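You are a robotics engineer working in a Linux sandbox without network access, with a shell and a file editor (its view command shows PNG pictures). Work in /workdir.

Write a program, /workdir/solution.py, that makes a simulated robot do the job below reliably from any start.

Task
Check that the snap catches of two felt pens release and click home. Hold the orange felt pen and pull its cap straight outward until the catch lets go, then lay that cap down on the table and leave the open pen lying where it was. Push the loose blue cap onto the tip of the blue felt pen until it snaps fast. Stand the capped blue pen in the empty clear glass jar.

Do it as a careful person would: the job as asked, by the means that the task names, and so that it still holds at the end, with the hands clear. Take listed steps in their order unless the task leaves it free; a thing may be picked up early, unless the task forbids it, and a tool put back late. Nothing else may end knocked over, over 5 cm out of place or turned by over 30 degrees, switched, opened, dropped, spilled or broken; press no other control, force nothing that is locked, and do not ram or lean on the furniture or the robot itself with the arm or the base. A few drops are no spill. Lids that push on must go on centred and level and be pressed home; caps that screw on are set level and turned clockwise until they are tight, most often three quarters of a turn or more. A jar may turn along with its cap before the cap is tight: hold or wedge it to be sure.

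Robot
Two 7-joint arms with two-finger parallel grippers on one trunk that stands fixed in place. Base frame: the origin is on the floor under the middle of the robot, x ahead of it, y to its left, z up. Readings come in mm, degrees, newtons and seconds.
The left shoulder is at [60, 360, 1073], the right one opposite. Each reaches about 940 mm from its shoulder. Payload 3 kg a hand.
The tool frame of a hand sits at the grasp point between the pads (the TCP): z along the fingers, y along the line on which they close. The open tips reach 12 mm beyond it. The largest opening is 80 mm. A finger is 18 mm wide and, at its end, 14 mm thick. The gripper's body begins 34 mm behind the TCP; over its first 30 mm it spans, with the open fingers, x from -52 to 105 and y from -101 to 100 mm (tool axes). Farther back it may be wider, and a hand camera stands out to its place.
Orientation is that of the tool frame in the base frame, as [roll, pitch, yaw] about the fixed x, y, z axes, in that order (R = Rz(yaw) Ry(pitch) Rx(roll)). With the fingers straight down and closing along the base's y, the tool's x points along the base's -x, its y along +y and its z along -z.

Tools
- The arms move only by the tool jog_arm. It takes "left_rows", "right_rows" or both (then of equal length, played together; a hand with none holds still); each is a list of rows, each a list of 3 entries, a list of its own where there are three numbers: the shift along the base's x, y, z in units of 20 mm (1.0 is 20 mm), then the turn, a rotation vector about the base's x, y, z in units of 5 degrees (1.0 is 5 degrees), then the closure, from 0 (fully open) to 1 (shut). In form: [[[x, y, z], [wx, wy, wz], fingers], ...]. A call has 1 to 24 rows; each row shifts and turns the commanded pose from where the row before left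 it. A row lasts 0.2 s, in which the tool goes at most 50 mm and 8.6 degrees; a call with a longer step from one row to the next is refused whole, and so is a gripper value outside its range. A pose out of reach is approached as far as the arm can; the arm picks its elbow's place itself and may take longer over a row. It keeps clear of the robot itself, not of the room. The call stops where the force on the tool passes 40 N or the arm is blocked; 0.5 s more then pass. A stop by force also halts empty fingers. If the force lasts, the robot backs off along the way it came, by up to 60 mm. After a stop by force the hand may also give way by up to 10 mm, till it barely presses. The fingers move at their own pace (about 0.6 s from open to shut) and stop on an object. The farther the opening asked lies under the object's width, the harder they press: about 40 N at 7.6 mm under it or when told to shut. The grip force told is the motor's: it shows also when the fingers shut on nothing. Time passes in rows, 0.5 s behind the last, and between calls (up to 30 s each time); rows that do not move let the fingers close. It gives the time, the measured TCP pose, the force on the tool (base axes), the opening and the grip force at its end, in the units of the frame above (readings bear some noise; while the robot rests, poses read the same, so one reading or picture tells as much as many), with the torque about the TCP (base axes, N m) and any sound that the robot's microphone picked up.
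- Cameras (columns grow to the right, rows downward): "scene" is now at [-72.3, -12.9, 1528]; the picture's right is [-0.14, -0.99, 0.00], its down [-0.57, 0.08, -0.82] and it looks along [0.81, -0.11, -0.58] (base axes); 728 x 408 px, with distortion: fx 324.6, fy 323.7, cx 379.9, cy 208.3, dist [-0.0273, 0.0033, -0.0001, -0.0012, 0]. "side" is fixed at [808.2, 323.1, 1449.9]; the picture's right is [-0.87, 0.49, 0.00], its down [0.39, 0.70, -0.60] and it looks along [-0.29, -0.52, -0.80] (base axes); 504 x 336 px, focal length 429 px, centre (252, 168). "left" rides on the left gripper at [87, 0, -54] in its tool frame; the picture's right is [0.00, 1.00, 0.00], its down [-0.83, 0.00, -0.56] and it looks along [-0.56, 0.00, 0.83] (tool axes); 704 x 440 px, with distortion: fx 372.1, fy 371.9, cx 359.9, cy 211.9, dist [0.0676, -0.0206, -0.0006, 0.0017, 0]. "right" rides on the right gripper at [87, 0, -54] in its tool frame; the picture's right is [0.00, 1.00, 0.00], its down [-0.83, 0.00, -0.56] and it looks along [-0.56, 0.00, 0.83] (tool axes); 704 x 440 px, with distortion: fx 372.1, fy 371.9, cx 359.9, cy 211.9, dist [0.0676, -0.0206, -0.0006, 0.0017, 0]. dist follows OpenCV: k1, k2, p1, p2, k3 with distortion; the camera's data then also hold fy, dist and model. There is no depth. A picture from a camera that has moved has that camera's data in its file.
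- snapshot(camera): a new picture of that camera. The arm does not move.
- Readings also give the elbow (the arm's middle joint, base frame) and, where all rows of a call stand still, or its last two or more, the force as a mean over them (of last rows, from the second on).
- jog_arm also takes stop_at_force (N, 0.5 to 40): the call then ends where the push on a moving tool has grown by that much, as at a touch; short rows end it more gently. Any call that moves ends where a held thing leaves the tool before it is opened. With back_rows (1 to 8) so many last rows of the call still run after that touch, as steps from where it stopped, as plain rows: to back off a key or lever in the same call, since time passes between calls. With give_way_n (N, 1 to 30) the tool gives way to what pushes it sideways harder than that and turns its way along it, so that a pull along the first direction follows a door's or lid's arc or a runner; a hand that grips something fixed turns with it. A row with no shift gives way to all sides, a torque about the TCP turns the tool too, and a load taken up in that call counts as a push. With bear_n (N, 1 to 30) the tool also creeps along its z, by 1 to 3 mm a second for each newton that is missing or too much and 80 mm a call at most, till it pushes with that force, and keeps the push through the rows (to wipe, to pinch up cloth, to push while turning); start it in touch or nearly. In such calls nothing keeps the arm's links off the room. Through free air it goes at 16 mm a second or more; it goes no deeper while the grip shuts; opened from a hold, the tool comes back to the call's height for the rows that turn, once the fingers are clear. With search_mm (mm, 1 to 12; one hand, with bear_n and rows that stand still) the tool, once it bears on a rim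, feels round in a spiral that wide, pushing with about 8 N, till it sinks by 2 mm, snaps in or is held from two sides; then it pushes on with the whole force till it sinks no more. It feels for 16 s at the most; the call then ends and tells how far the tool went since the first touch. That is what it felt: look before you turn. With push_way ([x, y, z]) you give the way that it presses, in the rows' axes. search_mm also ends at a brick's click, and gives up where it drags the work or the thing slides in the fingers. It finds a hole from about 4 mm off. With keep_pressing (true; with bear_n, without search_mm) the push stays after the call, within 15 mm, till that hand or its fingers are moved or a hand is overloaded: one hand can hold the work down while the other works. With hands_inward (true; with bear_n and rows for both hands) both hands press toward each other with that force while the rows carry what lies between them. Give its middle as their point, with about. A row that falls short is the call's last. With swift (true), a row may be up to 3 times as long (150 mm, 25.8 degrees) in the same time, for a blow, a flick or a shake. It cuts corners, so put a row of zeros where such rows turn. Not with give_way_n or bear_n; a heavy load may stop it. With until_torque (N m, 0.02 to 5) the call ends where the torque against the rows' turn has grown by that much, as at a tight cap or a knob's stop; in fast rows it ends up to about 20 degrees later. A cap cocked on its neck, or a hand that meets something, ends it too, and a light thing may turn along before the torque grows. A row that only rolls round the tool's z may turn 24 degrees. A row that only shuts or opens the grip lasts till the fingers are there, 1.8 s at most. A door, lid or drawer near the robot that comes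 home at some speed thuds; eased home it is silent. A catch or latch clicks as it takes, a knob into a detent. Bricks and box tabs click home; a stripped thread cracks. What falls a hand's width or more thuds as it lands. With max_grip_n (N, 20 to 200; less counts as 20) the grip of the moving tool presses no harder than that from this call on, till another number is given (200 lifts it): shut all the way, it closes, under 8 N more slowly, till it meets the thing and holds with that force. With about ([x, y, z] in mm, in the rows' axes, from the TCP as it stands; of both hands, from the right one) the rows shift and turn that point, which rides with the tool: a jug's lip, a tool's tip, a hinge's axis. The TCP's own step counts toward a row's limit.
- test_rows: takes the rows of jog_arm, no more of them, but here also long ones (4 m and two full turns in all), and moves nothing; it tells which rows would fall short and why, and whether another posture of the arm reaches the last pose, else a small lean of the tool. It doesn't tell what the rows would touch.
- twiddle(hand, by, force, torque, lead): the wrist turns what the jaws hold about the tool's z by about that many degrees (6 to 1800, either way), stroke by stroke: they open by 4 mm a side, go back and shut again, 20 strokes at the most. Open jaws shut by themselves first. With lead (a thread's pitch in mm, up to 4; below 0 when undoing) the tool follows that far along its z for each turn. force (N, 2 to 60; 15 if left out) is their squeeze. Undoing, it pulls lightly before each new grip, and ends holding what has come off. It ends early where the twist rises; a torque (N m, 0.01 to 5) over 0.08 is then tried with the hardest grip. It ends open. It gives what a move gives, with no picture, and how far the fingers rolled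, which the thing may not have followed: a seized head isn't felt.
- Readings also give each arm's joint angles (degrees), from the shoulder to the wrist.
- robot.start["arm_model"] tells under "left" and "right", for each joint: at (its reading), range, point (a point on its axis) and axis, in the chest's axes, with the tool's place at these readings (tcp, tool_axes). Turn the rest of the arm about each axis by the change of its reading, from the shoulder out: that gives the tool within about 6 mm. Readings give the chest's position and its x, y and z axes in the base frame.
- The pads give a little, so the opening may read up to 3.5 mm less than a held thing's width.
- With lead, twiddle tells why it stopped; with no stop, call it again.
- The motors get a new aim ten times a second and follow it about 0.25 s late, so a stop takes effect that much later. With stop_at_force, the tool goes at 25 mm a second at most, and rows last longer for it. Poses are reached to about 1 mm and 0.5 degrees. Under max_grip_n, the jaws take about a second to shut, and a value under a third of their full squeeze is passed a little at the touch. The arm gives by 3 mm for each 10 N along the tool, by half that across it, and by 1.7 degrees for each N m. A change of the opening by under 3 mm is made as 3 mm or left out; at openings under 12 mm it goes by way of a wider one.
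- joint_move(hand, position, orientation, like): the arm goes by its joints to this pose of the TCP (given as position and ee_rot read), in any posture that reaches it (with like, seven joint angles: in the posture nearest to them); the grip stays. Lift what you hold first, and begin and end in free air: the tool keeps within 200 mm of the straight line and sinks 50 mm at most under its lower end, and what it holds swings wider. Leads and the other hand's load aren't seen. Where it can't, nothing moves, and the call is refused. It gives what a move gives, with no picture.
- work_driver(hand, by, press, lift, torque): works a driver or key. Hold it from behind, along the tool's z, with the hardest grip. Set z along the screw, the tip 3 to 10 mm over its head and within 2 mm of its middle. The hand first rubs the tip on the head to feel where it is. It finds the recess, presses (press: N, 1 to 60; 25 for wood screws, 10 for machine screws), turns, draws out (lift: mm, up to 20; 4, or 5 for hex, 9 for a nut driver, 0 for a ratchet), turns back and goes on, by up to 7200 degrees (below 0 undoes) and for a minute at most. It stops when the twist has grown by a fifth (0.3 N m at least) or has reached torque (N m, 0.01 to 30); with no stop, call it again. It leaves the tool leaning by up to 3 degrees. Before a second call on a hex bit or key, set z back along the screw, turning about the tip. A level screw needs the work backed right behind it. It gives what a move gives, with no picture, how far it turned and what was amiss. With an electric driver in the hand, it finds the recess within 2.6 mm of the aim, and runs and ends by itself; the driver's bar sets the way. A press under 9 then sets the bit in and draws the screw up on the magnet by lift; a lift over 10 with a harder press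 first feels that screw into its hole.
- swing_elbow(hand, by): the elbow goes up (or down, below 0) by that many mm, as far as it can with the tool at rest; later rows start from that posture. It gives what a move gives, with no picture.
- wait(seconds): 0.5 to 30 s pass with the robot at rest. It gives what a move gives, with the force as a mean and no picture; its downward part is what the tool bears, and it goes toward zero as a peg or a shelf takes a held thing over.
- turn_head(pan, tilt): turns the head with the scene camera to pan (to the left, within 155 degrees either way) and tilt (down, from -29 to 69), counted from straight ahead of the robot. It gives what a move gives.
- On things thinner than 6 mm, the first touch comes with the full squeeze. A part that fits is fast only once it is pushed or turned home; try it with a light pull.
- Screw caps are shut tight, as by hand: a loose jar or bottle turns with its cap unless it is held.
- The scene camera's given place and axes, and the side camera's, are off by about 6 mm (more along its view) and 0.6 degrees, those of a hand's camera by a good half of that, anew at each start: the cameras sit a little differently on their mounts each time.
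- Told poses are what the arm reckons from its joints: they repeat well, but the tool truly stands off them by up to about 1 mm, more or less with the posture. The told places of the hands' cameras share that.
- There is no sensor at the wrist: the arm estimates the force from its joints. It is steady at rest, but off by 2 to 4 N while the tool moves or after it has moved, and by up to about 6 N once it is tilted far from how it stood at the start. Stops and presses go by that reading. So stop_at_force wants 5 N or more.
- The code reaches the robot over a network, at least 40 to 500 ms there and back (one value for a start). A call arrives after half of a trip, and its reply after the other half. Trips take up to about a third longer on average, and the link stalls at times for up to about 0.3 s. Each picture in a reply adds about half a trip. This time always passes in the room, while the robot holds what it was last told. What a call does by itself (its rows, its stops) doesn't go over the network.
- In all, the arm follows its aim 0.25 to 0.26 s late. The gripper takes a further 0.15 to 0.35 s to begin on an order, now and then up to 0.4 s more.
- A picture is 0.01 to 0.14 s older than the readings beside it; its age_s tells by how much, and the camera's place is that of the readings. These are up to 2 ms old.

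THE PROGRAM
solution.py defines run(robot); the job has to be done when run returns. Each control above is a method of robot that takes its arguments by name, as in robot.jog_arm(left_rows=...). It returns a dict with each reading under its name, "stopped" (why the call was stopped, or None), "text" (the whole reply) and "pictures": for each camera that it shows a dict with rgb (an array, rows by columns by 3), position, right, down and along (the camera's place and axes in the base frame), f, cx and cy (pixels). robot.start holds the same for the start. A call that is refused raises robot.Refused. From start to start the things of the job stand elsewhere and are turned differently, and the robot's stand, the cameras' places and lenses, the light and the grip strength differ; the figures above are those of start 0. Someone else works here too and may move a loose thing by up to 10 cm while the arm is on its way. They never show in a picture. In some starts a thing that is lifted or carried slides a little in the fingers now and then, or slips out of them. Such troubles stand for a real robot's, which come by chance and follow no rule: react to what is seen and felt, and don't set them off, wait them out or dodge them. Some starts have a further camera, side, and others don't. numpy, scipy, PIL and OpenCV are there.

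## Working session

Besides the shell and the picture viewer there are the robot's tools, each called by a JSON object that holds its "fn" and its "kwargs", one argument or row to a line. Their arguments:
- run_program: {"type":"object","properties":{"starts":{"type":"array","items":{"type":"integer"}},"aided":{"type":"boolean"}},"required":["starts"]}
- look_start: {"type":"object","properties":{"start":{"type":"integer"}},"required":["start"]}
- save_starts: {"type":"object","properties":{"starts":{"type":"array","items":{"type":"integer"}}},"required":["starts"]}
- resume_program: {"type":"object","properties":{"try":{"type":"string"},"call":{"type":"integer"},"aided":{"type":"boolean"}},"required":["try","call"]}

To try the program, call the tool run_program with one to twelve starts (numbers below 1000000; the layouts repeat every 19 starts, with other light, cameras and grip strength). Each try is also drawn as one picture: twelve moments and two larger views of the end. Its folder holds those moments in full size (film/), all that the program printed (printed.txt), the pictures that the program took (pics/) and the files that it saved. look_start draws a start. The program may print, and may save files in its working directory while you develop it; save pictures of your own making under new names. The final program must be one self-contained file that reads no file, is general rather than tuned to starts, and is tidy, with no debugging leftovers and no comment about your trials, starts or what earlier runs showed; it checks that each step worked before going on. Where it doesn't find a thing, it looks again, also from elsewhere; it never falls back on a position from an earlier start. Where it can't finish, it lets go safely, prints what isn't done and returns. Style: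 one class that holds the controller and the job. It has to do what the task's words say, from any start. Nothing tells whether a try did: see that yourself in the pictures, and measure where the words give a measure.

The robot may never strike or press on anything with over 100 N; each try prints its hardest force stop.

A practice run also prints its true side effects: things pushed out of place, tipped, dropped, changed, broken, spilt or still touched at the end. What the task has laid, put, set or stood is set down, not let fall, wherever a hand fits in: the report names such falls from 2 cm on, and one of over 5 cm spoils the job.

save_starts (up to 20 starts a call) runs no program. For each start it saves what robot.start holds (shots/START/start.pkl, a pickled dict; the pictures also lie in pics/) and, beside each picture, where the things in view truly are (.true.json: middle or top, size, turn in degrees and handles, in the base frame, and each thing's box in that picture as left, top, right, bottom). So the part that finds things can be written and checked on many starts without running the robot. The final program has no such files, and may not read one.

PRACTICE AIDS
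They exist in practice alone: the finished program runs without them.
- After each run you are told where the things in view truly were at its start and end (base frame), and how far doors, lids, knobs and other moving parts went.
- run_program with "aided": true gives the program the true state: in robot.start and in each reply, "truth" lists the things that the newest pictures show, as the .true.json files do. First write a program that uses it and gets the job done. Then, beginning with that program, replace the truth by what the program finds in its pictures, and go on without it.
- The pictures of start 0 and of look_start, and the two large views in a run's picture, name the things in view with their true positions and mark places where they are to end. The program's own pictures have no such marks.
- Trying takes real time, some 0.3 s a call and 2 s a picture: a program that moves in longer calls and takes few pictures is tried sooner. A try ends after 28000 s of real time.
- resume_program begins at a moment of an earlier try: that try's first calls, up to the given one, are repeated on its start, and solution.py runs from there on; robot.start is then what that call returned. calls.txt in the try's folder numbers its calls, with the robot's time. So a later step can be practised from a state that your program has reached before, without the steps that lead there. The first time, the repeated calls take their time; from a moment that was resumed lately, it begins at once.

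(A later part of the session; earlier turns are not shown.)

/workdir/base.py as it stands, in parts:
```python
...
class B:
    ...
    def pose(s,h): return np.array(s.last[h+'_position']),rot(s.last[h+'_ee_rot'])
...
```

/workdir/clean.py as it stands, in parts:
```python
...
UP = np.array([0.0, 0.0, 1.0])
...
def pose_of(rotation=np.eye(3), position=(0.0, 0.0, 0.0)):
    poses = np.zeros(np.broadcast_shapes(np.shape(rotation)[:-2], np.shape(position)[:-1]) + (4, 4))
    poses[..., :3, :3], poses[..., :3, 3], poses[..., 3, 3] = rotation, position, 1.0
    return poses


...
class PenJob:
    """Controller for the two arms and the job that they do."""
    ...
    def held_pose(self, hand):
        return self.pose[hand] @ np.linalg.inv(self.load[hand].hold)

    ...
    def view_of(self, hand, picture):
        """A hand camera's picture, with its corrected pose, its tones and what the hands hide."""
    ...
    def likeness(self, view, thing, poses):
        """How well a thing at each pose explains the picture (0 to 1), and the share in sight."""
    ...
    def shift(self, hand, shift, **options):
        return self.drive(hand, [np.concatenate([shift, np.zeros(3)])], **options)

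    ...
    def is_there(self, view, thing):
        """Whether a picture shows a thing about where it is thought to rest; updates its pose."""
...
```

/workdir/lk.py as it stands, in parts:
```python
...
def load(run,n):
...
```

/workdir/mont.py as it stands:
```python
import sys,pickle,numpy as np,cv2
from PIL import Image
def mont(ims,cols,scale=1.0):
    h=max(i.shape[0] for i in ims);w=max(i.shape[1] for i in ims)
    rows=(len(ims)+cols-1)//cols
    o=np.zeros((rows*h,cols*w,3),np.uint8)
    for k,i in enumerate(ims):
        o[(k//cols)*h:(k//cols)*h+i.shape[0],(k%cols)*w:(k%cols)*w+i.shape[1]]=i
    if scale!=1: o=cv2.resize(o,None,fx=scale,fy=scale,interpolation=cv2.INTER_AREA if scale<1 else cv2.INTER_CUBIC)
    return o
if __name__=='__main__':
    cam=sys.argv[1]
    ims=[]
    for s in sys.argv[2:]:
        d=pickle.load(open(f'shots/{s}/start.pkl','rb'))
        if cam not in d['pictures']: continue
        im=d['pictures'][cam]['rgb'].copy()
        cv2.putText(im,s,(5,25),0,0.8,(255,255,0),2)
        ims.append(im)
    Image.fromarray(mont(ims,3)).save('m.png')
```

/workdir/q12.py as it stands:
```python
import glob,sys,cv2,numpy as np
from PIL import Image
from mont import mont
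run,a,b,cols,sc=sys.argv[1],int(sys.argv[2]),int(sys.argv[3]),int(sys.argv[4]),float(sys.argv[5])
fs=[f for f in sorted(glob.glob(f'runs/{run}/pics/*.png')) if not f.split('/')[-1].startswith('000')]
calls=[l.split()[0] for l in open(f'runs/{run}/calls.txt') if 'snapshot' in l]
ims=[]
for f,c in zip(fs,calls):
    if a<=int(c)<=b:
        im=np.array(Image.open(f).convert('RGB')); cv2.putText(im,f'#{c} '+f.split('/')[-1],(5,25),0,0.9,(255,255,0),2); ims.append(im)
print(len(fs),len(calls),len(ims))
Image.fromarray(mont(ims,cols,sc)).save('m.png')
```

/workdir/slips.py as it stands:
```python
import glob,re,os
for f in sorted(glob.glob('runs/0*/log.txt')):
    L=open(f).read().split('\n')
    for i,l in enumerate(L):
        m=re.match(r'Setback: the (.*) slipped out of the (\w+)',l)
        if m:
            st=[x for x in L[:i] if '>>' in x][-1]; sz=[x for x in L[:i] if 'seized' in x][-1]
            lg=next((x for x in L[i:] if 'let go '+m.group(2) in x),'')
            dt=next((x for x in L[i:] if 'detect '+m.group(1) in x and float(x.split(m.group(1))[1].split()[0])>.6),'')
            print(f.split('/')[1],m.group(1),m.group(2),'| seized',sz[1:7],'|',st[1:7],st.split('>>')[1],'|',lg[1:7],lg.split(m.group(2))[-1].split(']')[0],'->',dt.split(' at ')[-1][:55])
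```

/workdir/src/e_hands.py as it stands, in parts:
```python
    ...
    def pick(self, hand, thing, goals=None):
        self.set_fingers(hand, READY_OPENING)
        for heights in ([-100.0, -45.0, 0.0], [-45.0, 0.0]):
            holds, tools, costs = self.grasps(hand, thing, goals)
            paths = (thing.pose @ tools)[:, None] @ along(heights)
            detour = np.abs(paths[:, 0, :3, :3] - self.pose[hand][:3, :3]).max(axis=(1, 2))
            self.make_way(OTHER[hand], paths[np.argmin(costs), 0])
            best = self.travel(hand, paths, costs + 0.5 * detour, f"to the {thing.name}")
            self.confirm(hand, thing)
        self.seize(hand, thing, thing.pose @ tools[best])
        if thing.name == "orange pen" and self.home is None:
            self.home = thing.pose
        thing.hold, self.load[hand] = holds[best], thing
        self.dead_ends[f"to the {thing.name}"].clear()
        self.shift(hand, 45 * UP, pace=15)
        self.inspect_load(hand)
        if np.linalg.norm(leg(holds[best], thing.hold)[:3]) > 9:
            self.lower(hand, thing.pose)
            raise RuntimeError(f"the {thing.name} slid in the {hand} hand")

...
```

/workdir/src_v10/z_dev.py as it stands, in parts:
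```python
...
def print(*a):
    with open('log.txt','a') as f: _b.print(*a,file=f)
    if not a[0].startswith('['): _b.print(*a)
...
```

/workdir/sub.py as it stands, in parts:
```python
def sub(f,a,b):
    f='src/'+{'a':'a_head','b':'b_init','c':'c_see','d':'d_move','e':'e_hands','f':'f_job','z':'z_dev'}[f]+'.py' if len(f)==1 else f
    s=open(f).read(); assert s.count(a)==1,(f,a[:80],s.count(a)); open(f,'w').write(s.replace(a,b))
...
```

View /workdir/m.png

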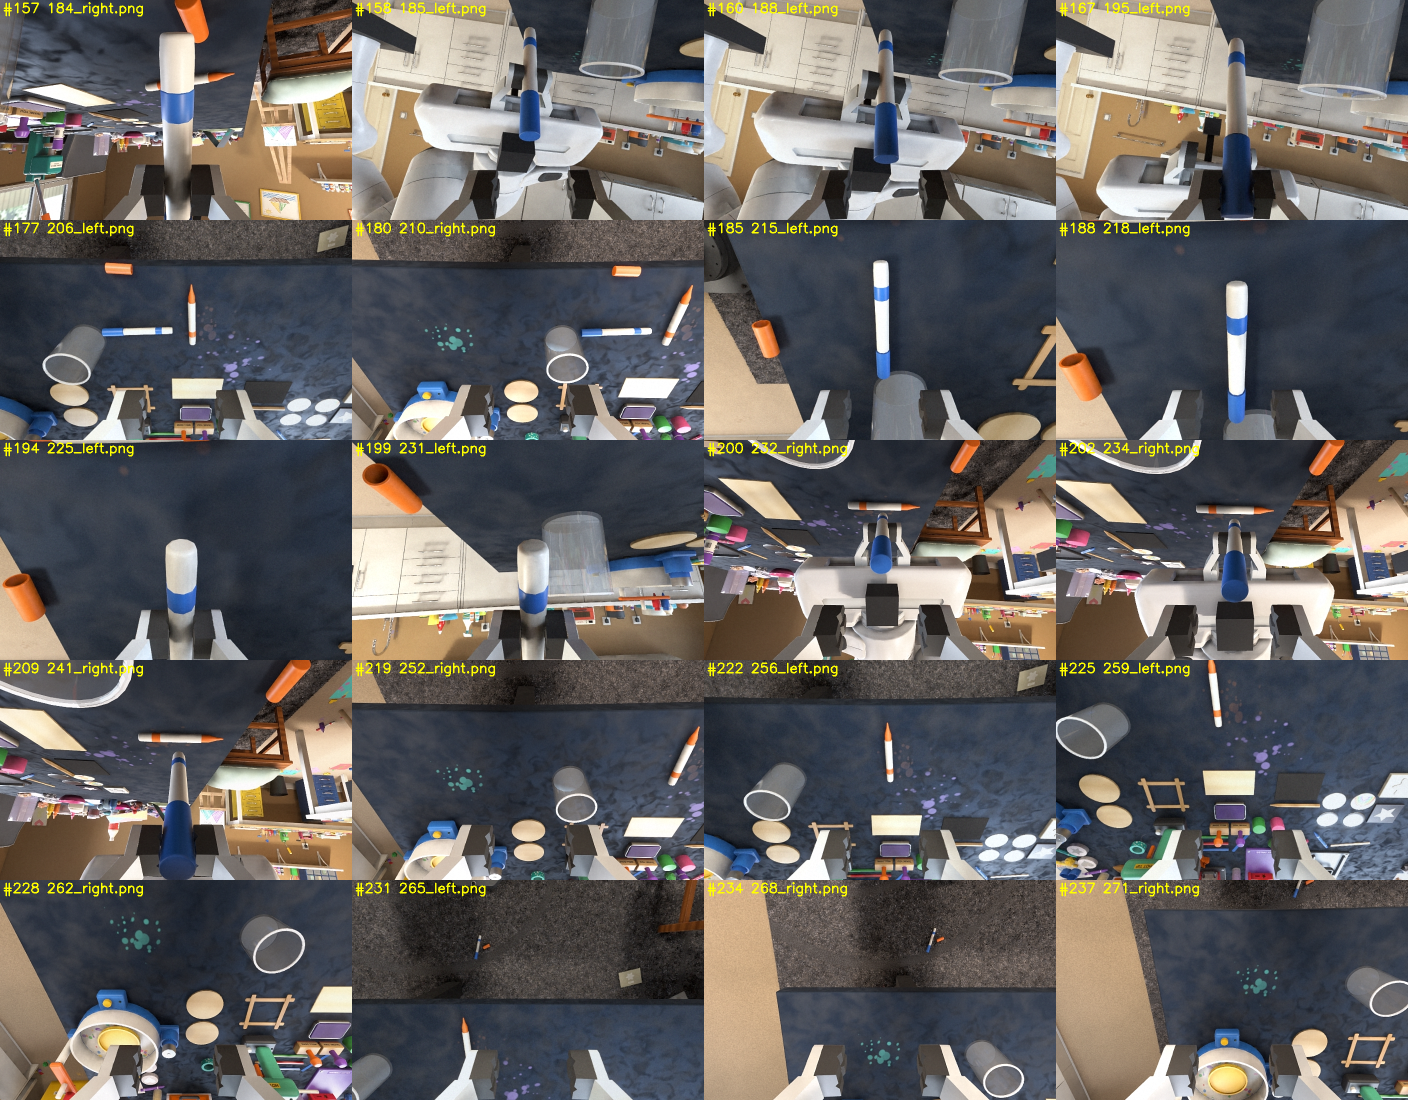

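```bash
cd /workdir; python3 slips.py | sed 's/ \+/ /g' | cut -c1-190; grep -c "slipped" runs/0*/printed.txt | awk -F: '{n++; s+=$2; if($2>0)m++} END{print n" runs, "m" with slips, "s" slips"}'
```

```text
010_start1 orange pen left | seized 15.9 | 17.3 meet left | 21.6 [668.7 134.5 843.7 -> [715.8 147.7 726.3] ax [-1. -0.1 -0. ] err [-0.2 0.7 
010_start12 blue cap left | seized 84.8 | 86.2 meet right | 89.2 [649.6 130.9 803. -> [576. 28.3 727.3] ax [-0.94 0.33 0. ] err [-5. 1
010_start18 blue cap left | seized 94.5 | 83.7 pick left blue cap | 95.8 [652.4 -29.8 793.8 -> [656.5 -38.2 730.4] ax [-0.6 0.8 0. ] err [ 7.5 -8.2 
010_start18 blue cap left | seized 111.7 | 103.1 pick left blue cap | 113.2 [651.8 -30.2 791.6 -> [656.4 -38.9 730.7] ax [-0.58 0.81 -0. ] err [ 6.4 -7
011_start20 blue cap left | seized 144.7 | 131.7 pick left blue cap | 146.3 [700.1 -81.2 792.5 -> [701.4 -85.6 738.2] ax [-0. 0. 1.] err [ 3.4 -3.6 -0.
011_start23 blue cap left | seized 104.6 | 106.2 meet right | 110.1 [696.5 243.7 810.5 -> [712.9 215.6 727.1] ax [ 0.98 0.18 -0. ] err [-0.1 0
018_start27 blue pen right | seized 113.4 | 114.8 meet right | 122.1 [ 662. -154.7 818.6 -> [751.4 -85.2 726.9] ax [-0.61 0.79 -0. ]
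018_start28 blue cap left | seized 131.3 | 133.0 meet right | 138.1 [653.9 270.1 809.4 -> [644.6 269.5 740. ] ax [-0. -0. 1.]
019_start55 blue cap left | seized 94.2 | 95.6 pick right blue pen | 99.1 [668.4 136.8 790. -> [690.7 124.4 729.3] ax [ 1. 0.04 -0. ]
020_start1 blue pen right | seized 172.9 | 174.2 put_down right | 181.5 [ 713.5 -104. 780.1 -> [ 703. -131.8 727.2] ax [-0.42 -0.91 -0. ]
020_start1 blue cap right | seized 254.6 | 256.0 meet left | 260.3 [ 720.7 -276.5 788.5 -> [ 753.2 -261. 726.4] ax [ 0.97 0.26 -0. ]
020_start1 blue cap left | seized 402.8 | 404.2 pick right blue pen | 406.0 [692.9 -73.1 853.2 -> [705. -57.6 728.3] ax [ 0.52 0.86 -0. ]
020_start18 blue cap right | seized 172.0 | 196.9 put_down right | 202.1 [ 668.1 -175.9 789. -> [ 627.5 -197.1 727.4] ax [-0.99 0.1 0. ]
020_start18 blue pen right | seized 348.2 | 332.0 meet left | 356.6 [663. 30.5 960.2 -> [716.9 -51.4 727.5] ax [-0.71 -0.7 0. ]
021_start1 orange cap left | seized 39.9 | 61.9 pick left orange pen | 63.4 [720.6 270.4 848.7 -> [750. 272.6 726.5] ax [ 1. 0.02 -0. ]
021_start10 orange cap left | seized 47.7 | 53.0 put_down right | 58.8 [668.1 295.5 867.5 -> [900.9 240.4 731.1] ax [ 0.99 -0.1 -0. ]
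022_start105 orange cap left | seized 40.1 | 67.7 pick left orange pen | 69.2 [668.5 295.8 789.5 -> [666. 295.8 729.5] ax [ 1. 0.01 -0. ]
022_start106 blue pen right | seized 131.8 | 133.3 meet right | 137.2 [ 682.7 -123.2 793.5 -> [ 676.3 -108. 727.4] ax [-0.97 0.23 -0. ]
022_start107 blue cap left | seized 141.9 | 143.5 meet right | 155.3 [616.1 103. 894.3 -> [622.4 124.9 739.6] ax [-0. 0. 1.]
022_start107 blue cap left | seized 184.0 | 185.7 meet right | 195.5 [643.3 201.6 821.8 -> [606.8 207.3 728.5] ax [ 0.96 0.27 -0. ]
022_start109 blue cap left | seized 138.2 | 120.7 pick left blue cap | 139.7 [699. -80.1 793.4 -> [702.6 -78.1 738.2] ax [-0. -0. 1.]
023_start10 blue pen right | seized 196.6 | 198.1 meet right | 202.8 [686.4 -41.6 807.6 -> [690.2 -11.2 727.9] ax [-0.9 0.43 -0. ]
023_start8 blue pen left | seized 134.7 | 180.3 survey | 184.3 [670.1 288.4 803.1 -> [655.3 241.5 728.5] ax [0.09 1. 0. ]
028_start115 blue cap left | seized 136.8 | 138.3 pick right blue pen | 140.2 [707.1 -23.6 809.1 -> [677.9 -61.1 728. ] ax [-0.98 0.21 0. ]
028_start116 blue pen right | seized 317.5 | 319.3 meet right | 325.9 [ 364.4 -118.4 813.8 -> [351.1 -84.6 727.8] ax [-0.94 0.35 -0. ]
028_start116 blue cap left | seized 317.5 | 329.2 put_down left | 336.8 [375.9 188. 849.3 -> [412. 189.7 729. ] ax [ 1. 0.08 -0. ]
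028_start116 blue cap left | seized 532.9 | 534.6 pick right blue pen | 541.2 [376.8 260.7 790.6 -> 
028_start117 blue cap right | seized 153.0 | 154.5 meet left | 157.2 [ 713.3 -246.3 789.4 -> [ 675.6 -199.7 727.7] ax [ 0.99 0.15 -0. ]
028_start119 blue cap left | seized 104.6 | 106.0 meet right | 115.7 [662. 33. 906.6 -> [729.8 -0.8 740.2] ax [-0. -0. 1.]
028_start119 blue cap left | seized 138.4 | 139.7 meet right | 142.5 [722.7 195.1 791. -> [721.2 81.5 728.6] ax [-0.03 1. 0. ]
028_start119 blue pen left | seized 266.4 | 244.5 meet right | 273.9 [689.7 6.5 960.9 -> [767.4 19.1 727. ] ax [-0.26 -0.97 0. ]
028_start122 blue cap left | seized 105.7 | 89.0 pick left blue cap | 107.1 [650.5 -80.9 795. -> [650.1 -80.8 737.6] ax [-0. 0. 1.]
028_start122 blue cap left | seized 132.6 | 116.2 pick left blue cap | 133.9 [649.8 -81.9 794.3 -> [617.6 -87.5 726.2] ax [ 0.98 0.18 -0. ]
028_start122 blue cap left | seized 206.1 | 207.5 meet right | 210.4 [664.8 215.1 789.2 -> [674.5 193.5 726. ] ax [ 0.84 0.54 -0. ]
029_start116 blue cap left | seized 201.9 | 203.6 meet right | 211.1 [317.9 94.6 822.1 -> [276.5 124. 728.7] ax [-0.92 0.39 0. ]
029_start116 blue pen right | seized 311.4 | 313.2 meet right | 325.4 [ 389.2 -157. 815.1 -> [408.3 -42.8 727.9] ax [-0.99 0.13 -0. ]
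029_start127 orange cap right | seized 47.5 | 184.6 put_down right | 191.0 [ 671. -290.3 789.6 -> [ 646.4 -271. 730. ] ax [-0.69 0.72 0. ]
029_start130 blue cap left | seized 125.9 | 105.4 pick left blue cap | 127.4 [701.7 -77.7 791.7 -> [684.4 -92.2 727.5] ax [ 0.76 0.65 -0. ]
041_start218 blue pen right | seized 200.1 | 180.4 pick right blue pen | 201.9 [ 690. -150.3 779.7 -> [ 668.4 -148.5 727.1] ax [-1. 0.01 0. ]
042_start2024 blue pen left | seized 154.8 | 228.3 survey | 232.1 [673.7 331.2 799.6 -> 
044_start2024 blue pen right | seized 334.1 | 353.2 survey | 356.4 [ 676.7 -138.6 807.2 -> [693.6 -85.3 728.8] ax [-0.77 0.64 -0. ]
044_start2024 blue pen right | seized 453.4 | 478.2 meet right | 485.9 [681.9 -58.4 816.8 -> [691. -28.4 728.6] ax [-0.83 0.56 -0. ]
044_start2024 blue pen right | seized 683.3 | 707.3 meet right | 713.8 [ 680.9 -129.1 804.8 -> [704.9 -90.1 728.3] ax [-0.88 0.47 -0. ]
197 runs, 39 with slips, 57 slips
```

```bash
cd /workdir; cat runs/050_start300/printed.txt; grep -v -E "snapshot|test_rows|jog_arm$" runs/050_start300/calls.txt | head; python3 q12.py 050_start300 100 235 6 0.34
```

```text
Setback: the blue pen slipped out of the right hand.
Setback: the blue cap sat askew in the right hand.
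Setback: the blue pen slipped out of the left hand.
Setback: the blue cap sat askew in the right hand.
The job is done.
249 264.4 s swing_elbow
73 73 32
```

View /workdir/m.png

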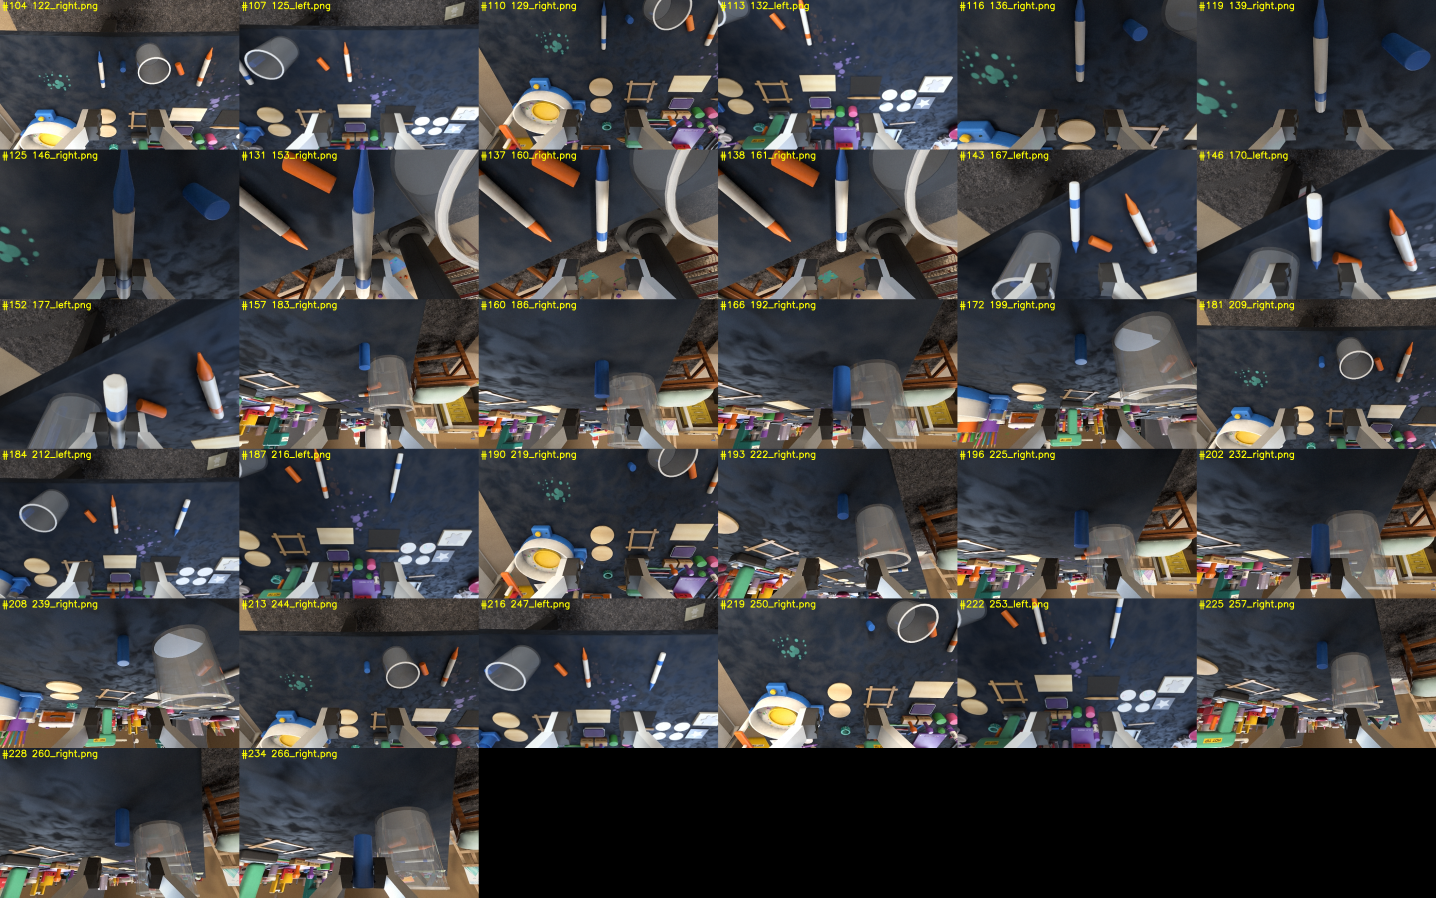

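```bash
cd /workdir; python3 - <<'E'
import json,cv2,numpy as np
from PIL import Image
from mont import mont
ims=[]
for n in ('186','225','260','192','232','266'):
    f=f'runs/050_start300/pics/{n}_right'
    d=json.load(open(f+'.json')); print(n,np.round(d['position'],1),np.round(d['along'],2),np.round(d['right'],2))
    im=np.array(Image.open(f+'.png').convert('RGB'))[120:440,220:620].copy(); cv2.putText(im,n,(5,25),0,0.8,(255,255,0),2); ims.append(im)
Image.fromarray(mont(ims,3,1.0)).save('m.png')
E
sed -n '160,172p;196,208p;228,236p' runs/050_start300/calls.txt | awk '{printf "%s:%s:%s ",$1,$2,substr($4,1,3)}'
```

```text
186 [ 668.6 -246.1  790.3] [ 0.23  0.87 -0.43] [-0.97  0.26  0.  ]
225 [ 669.6 -246.5  790.2] [ 0.23  0.87 -0.43] [-0.97  0.26 -0.  ]
260 [ 641.  -231.1  792.1] [ 0.44  0.78 -0.44] [-0.87  0.5   0.  ]
192 [ 674.5 -225.7  798.6] [ 0.23  0.87 -0.44] [-0.97  0.26 -0.  ]
232 [ 673.3 -225.1  798.8] [ 0.24  0.87 -0.43] [-0.96  0.26 -0.  ]
266 [ 651.2 -213.9  798.5] [ 0.45  0.78 -0.43] [-0.86  0.5   0.01]
160:170.3:sna 161:171.1:jog 162:173.5:jog 163:174.5:jog 164:175.6:jog 165:177.0:jog 166:177.0:sna 167:179.5:jog 168:180.7:jog 169:182.8:jog 170:184.0:jog 171:185.3:jog 172:185.4:sna 196:208.8:sna 197:209.7:jog 198:212.1:jog 199:213.2:jog 200:214.2:jog 201:215.5:jog 202:215.6:sna 203:218.0:jog 204:219.2:jog 205:221.4:jog 206:222.7:jog 207:224.3:jog 208:224.3:sna 228:242.6:sna 229:243.4:jog 230:245.8:jog 231:246.9:jog 232:248.1:jog 233:249.5:jog 234:249.5:sna 235:249.9:tes 236:251.7:jog 
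```

View /workdir/m.png

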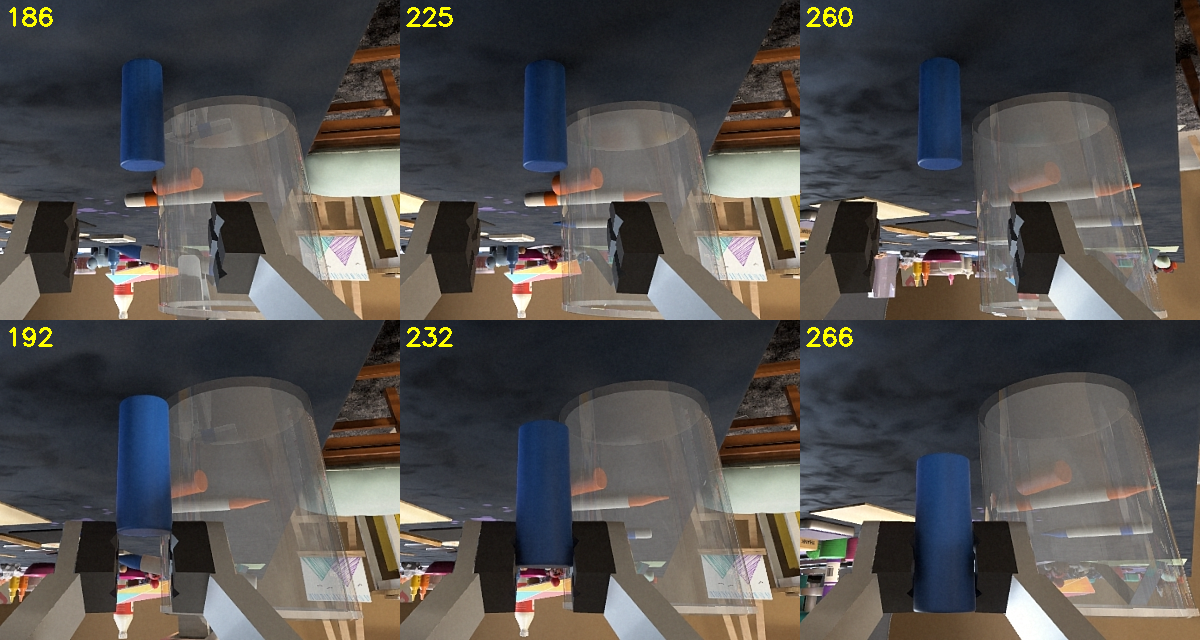

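```bash
cd /workdir; cat lk.py | head -20; python3 - <<'E'
import json,glob,numpy as np,pickle,os
from PIL import Image
import clean as S
from types import SimpleNamespace
st=pickle.load(open('shots/15/start.pkl','rb'))
j=S.PenJob(SimpleNamespace(start=st)); j.table=720.; j.middle=np.array([716.,-50,720])
run='runs/050_start300'
fs=[f for f in sorted(glob.glob(run+'/pics/*.png')) if not os.path.basename(f).startswith('000')]
calls=[l.split()[0] for l in open(run+'/calls.txt') if 'snapshot' in l]
jar=j.things['jar']
for f,c in zip(fs,calls):
    d=json.load(open(f[:-4]+'.json')); hand=f[:-4].split('_')[-1]
    d['rgb']=np.array(Image.open(f).convert('RGB'))
    try:
        R=np.column_stack([d['right'],d['down'],d['along']]); j.pose[hand]=S.pose_of(R,d['position'])@np.linalg.inv(S.MOUNT)
        v=j.view_of(hand,d); jar.pose=S.pose_of(position=(679,-55,720.))
        if j.likeness(v,jar,jar.pose)[1]>0.6 and j.is_there(v,jar): print(f'#{c}',jar.pose[:2,3].round().astype(int),end='; ')
    except Exception as e: print(c,'err',e); break
E
```

```text
import pickle,glob,sys,os,numpy as np
from types import SimpleNamespace as NS
from PIL import Image
exec(open('clean.py').read())
np.set_printoptions(suppress=True,linewidth=200)
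def load(run,n):
    f=f'{run}/look{n:03d}.pkl'; d=pickle.load(open(f,'rb'))
    j=PenJob.__new__(PenJob); j.__dict__.update(d['state']); j.reading=d['reading']; j.views=[]
    st=pickle.load(open('shots/0/start.pkl','rb'))
    j.shoulder={h:np.array([60,360*SIDE[h],1073.]) for h in HANDS}
    pics=sorted(glob.glob(f'{run}/pics/*_{d["hand"]}.png')); looks=[g for g in sorted(glob.glob(f'{run}/look*.pkl')) if pickle.load(open(g,'rb'))['hand']==d['hand']]
    pic=dict(d['pic']); pic['rgb']=np.array(Image.open(pics[1+looks.index(f)]).convert('RGB'))
    v=j.view_of(d['hand'],pic); v.rgb=pic['rgb']
    return j,v,d
def draw(j,v,thing,pose,im=None,col=(0,255,0),k=1):
    if im is None: im=cv2.resize(v.rgb,None,fx=k,fy=k,interpolation=cv2.INTER_CUBIC)
    m=j.outline(thing,carry(np.linalg.inv(pose),v.eye)[0]); P=carry(pose,m[0]); px=j.project(v,P); seen=j.locate(v,P)[2]
    for p,s in zip(px,seen): cv2.circle(im,tuple(np.rint((p+.5)*k-.5).astype(int).tolist()),1 if k==1 else 2,col if s else (255,0,255),-1)
    return im
#1 [674 -64]; #2 [674 -64]; #7 [674 -63]; #10 [676 -59]; #13 [680 -61]; #38 [676 -56]; #40 [676 -56]; #76 [677 -60]; #104 [676 -60]; #107 [674 -63]; #110 [680 -61]; #181 [676 -54]; #184 [674 -57]; #190 [679 -55]; #213 [686 -51]; #216 [684 -53]; #219 [689 -51]; #255 [689 -49]; #257 [688 -49]; #281 [684 -45]; #283 [683 -46]; #289 [683 -46]; #292 [686 -50]; #295 [684 -54]; 
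```

```bash
cd /workdir; python3 - <<'E'
from sub import *
sub('e','''        self.dead_ends[f"to the {thing.name}"].clear()
        self.shift(hand, 45 * UP, pace=15)
''','''        thing.pose = self.held_pose(hand)
        self.dead_ends[f"to the {thing.name}"].clear()
        self.shift(hand, 45 * UP, pace=15)
''')
E
cat src/y_skew.py src/y_skew2.py; cat mock.py | head -60
```

```text
_pull=PenJob.pull_cap_off
def _p(self):
    _pull(self)
    k=int(abs(self.robot.start['left_position'][0])*10)%4
    for n,a in (('orange cap',(45,-45,30,-60)[k]),('orange pen',(14,-14,-18,18)[k])):
        t=self.things[n]; t.hold=t.hold@along(6.)@pose_of(turn((0,1,0),a))@along(-6.); t.blind=True
        t.hold=t.hold@along(-3.)
        print('skewed',n,a)
PenJob.pull_cap_off=_p
_ins=PenJob.inspect_load
PenJob.inspect_load=lambda self,h,v=None: 0. if getattr(self.load[h],'blind',0) else _ins(self,h,v)
_pk=PenJob.pick
def _k(self,h,t,*a): t.blind=False; return _pk(self,h,t,*a)
PenJob.pick=_k

_pull=PenJob.pull_cap_off
def _p(self):
    _pull(self)
    if min(abs(self.robot.start['left_position'][0]-x) for x in [526.6, 519.4])>.15: return
    k=int(abs(self.robot.start['left_position'][0])*10)%4
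    for n,a in (('orange cap',(45,-45,30,-60)[k]),('orange pen',(14,-14,-18,18)[k])):
        t=self.things[n]; t.hold=t.hold@along(6.)@pose_of(turn((0,1,0),a))@along(-6.); t.blind=True
        t.hold=t.hold@along(-3.)
        print('skewed',n,a)
PenJob.pull_cap_off=_p
_ins=PenJob.inspect_load
PenJob.inspect_load=lambda self,h,v=None: 0. if getattr(self.load[h],'blind',0) else _ins(self,h,v)
_pk=PenJob.pick
def _k(self,h,t,*a): t.blind=False; return _pk(self,h,t,*a)
PenJob.pick=_k
import sys,pickle,json,glob,time,numpy as np
from types import SimpleNamespace as NS
exec(open('clean.py').read())
np.set_printoptions(suppress=True,linewidth=200)
def truth(s):
    T={}
    for f in glob.glob(f'shots/{s}/pics/*.true.json'):
        for t in json.load(open(f))['things']:
            if t['name']=='felt pen': T['orange pen' if t['centre'][1]>0 else 'blue pen']=np.array(t['centre'])
            if 'top' in t: T['jar']=np.array(t['top'])-[0,0,4]
    T['blue cap']=T['blue pen']+[-16,70,-7]
    return T
class R:
    class Refused(Exception): pass
    def __init__(s,d):
        s.start=d; s.pose={h:pose_of(Rotation.from_euler('xyz',d[h+'_ee_rot'],degrees=True).as_matrix(),d[h+'_position']) for h in HANDS}
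        s.op={h:80. for h in HANDS}; s.t=0; s.calls=0
    def rd(s,stopped=None):
        o={'stopped':stopped,'heard':'pop','clock':s.t,'text':''}
        for h in HANDS:
            o[h+'_position']=s.pose[h][:3,3].copy();o[h+'_ee_rot']=Rotation.from_matrix(s.pose[h][:3,:3]).as_euler('xyz',degrees=True);o[h+'_opening']=s.op[h];o[h+'_contact_force']=[0,0,0]
        return o
    def jog_arm(s,**k):
        s.calls+=1
        for h in HANDS:
            for sh,w,c in k.get(h+'_rows',[]):
                assert np.linalg.norm(sh)*20<=50 and np.linalg.norm(w)*5<=8.6
                s.pose[h]=pose_of(turn(np.array(w)*5,1)@s.pose[h][:3,:3],s.pose[h][:3,3]+np.array(sh)*20); s.op[h]=max(13,80*(1-c)); s.t+=.2
        s.t+=.8
        return s.rd('touch' if k.get('stop_at_force') and np.linalg.norm(sh)*20<1.3 else None)
    def joint_move(s,hand,position,orientation,like):
        s.pose[hand]=pose_of(FINGERS_DOWN,position); return s.rd()
    def test_rows(s,**k):
        h=list(k)[0][:-5]; P=follow(s.pose[h],[np.r_[np.array(a)*20,np.array(b)*5] for a,b,c in k[h+'_rows']])
        d,b,r=s.job.wrist(h,P)
        return {'text':'every row is in reach' if d.max()<719 and np.abs(r).max()<163 else 'short'}
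class M(PenJob):
    def look(s,h): return NS(eye=(s.pose[h]@MOUNT)[:3,3])
    def find_table(s):
        s.table=720.; s.middle=(s.T['orange pen']+s.T['blue pen'])/2-[0,0,7]
    def search(s,t,wary):
        if t.pose is None: t.pose=s.P[t.name]
        t.found=True; return True
    def confirm(s,h,t): pass
    def inspect_load(s,h,v=None): return 1
    def sight(s,h,v): return s.held_pose(OTHER[h])
    def raise_elbow(s,h): pass
    def regrip(s,*a): s.log.append('PASS'); return super().regrip(*a)
    def is_hollow(s,v,end):
        h=s.holder(s.things['blue cap']); P=s.held_pose(h)
        if not getattr(s,'mouthed',0):
            s.mouthed=1; r=bool(s.random.random()<.5); s.log.append('hollow' if r else 'CLOSED'); return r
        return np.allclose(P,end)
    def rating(s,*a): return 1
    def likeness(s,*a): return 1,1
    def is_there(s,*a): return True
    def free_spots(s,*a): s.views=[]; p,c=super().free_spots(*a); return p,c-20
    def press_home(s,h,seat): s.move(h,seat@s.load[h].hold); s.sounds='snap'
    def lower(s,h,pose):
        t=s.load[h]; s.log.append(t.name[0]+t.name[-3:]+(' TILT' if .5<pose[2,2]<.99 else '')); s.move(h,pose@t.hold); t.pose,t.found=pose,True; s.let_go(h)
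```

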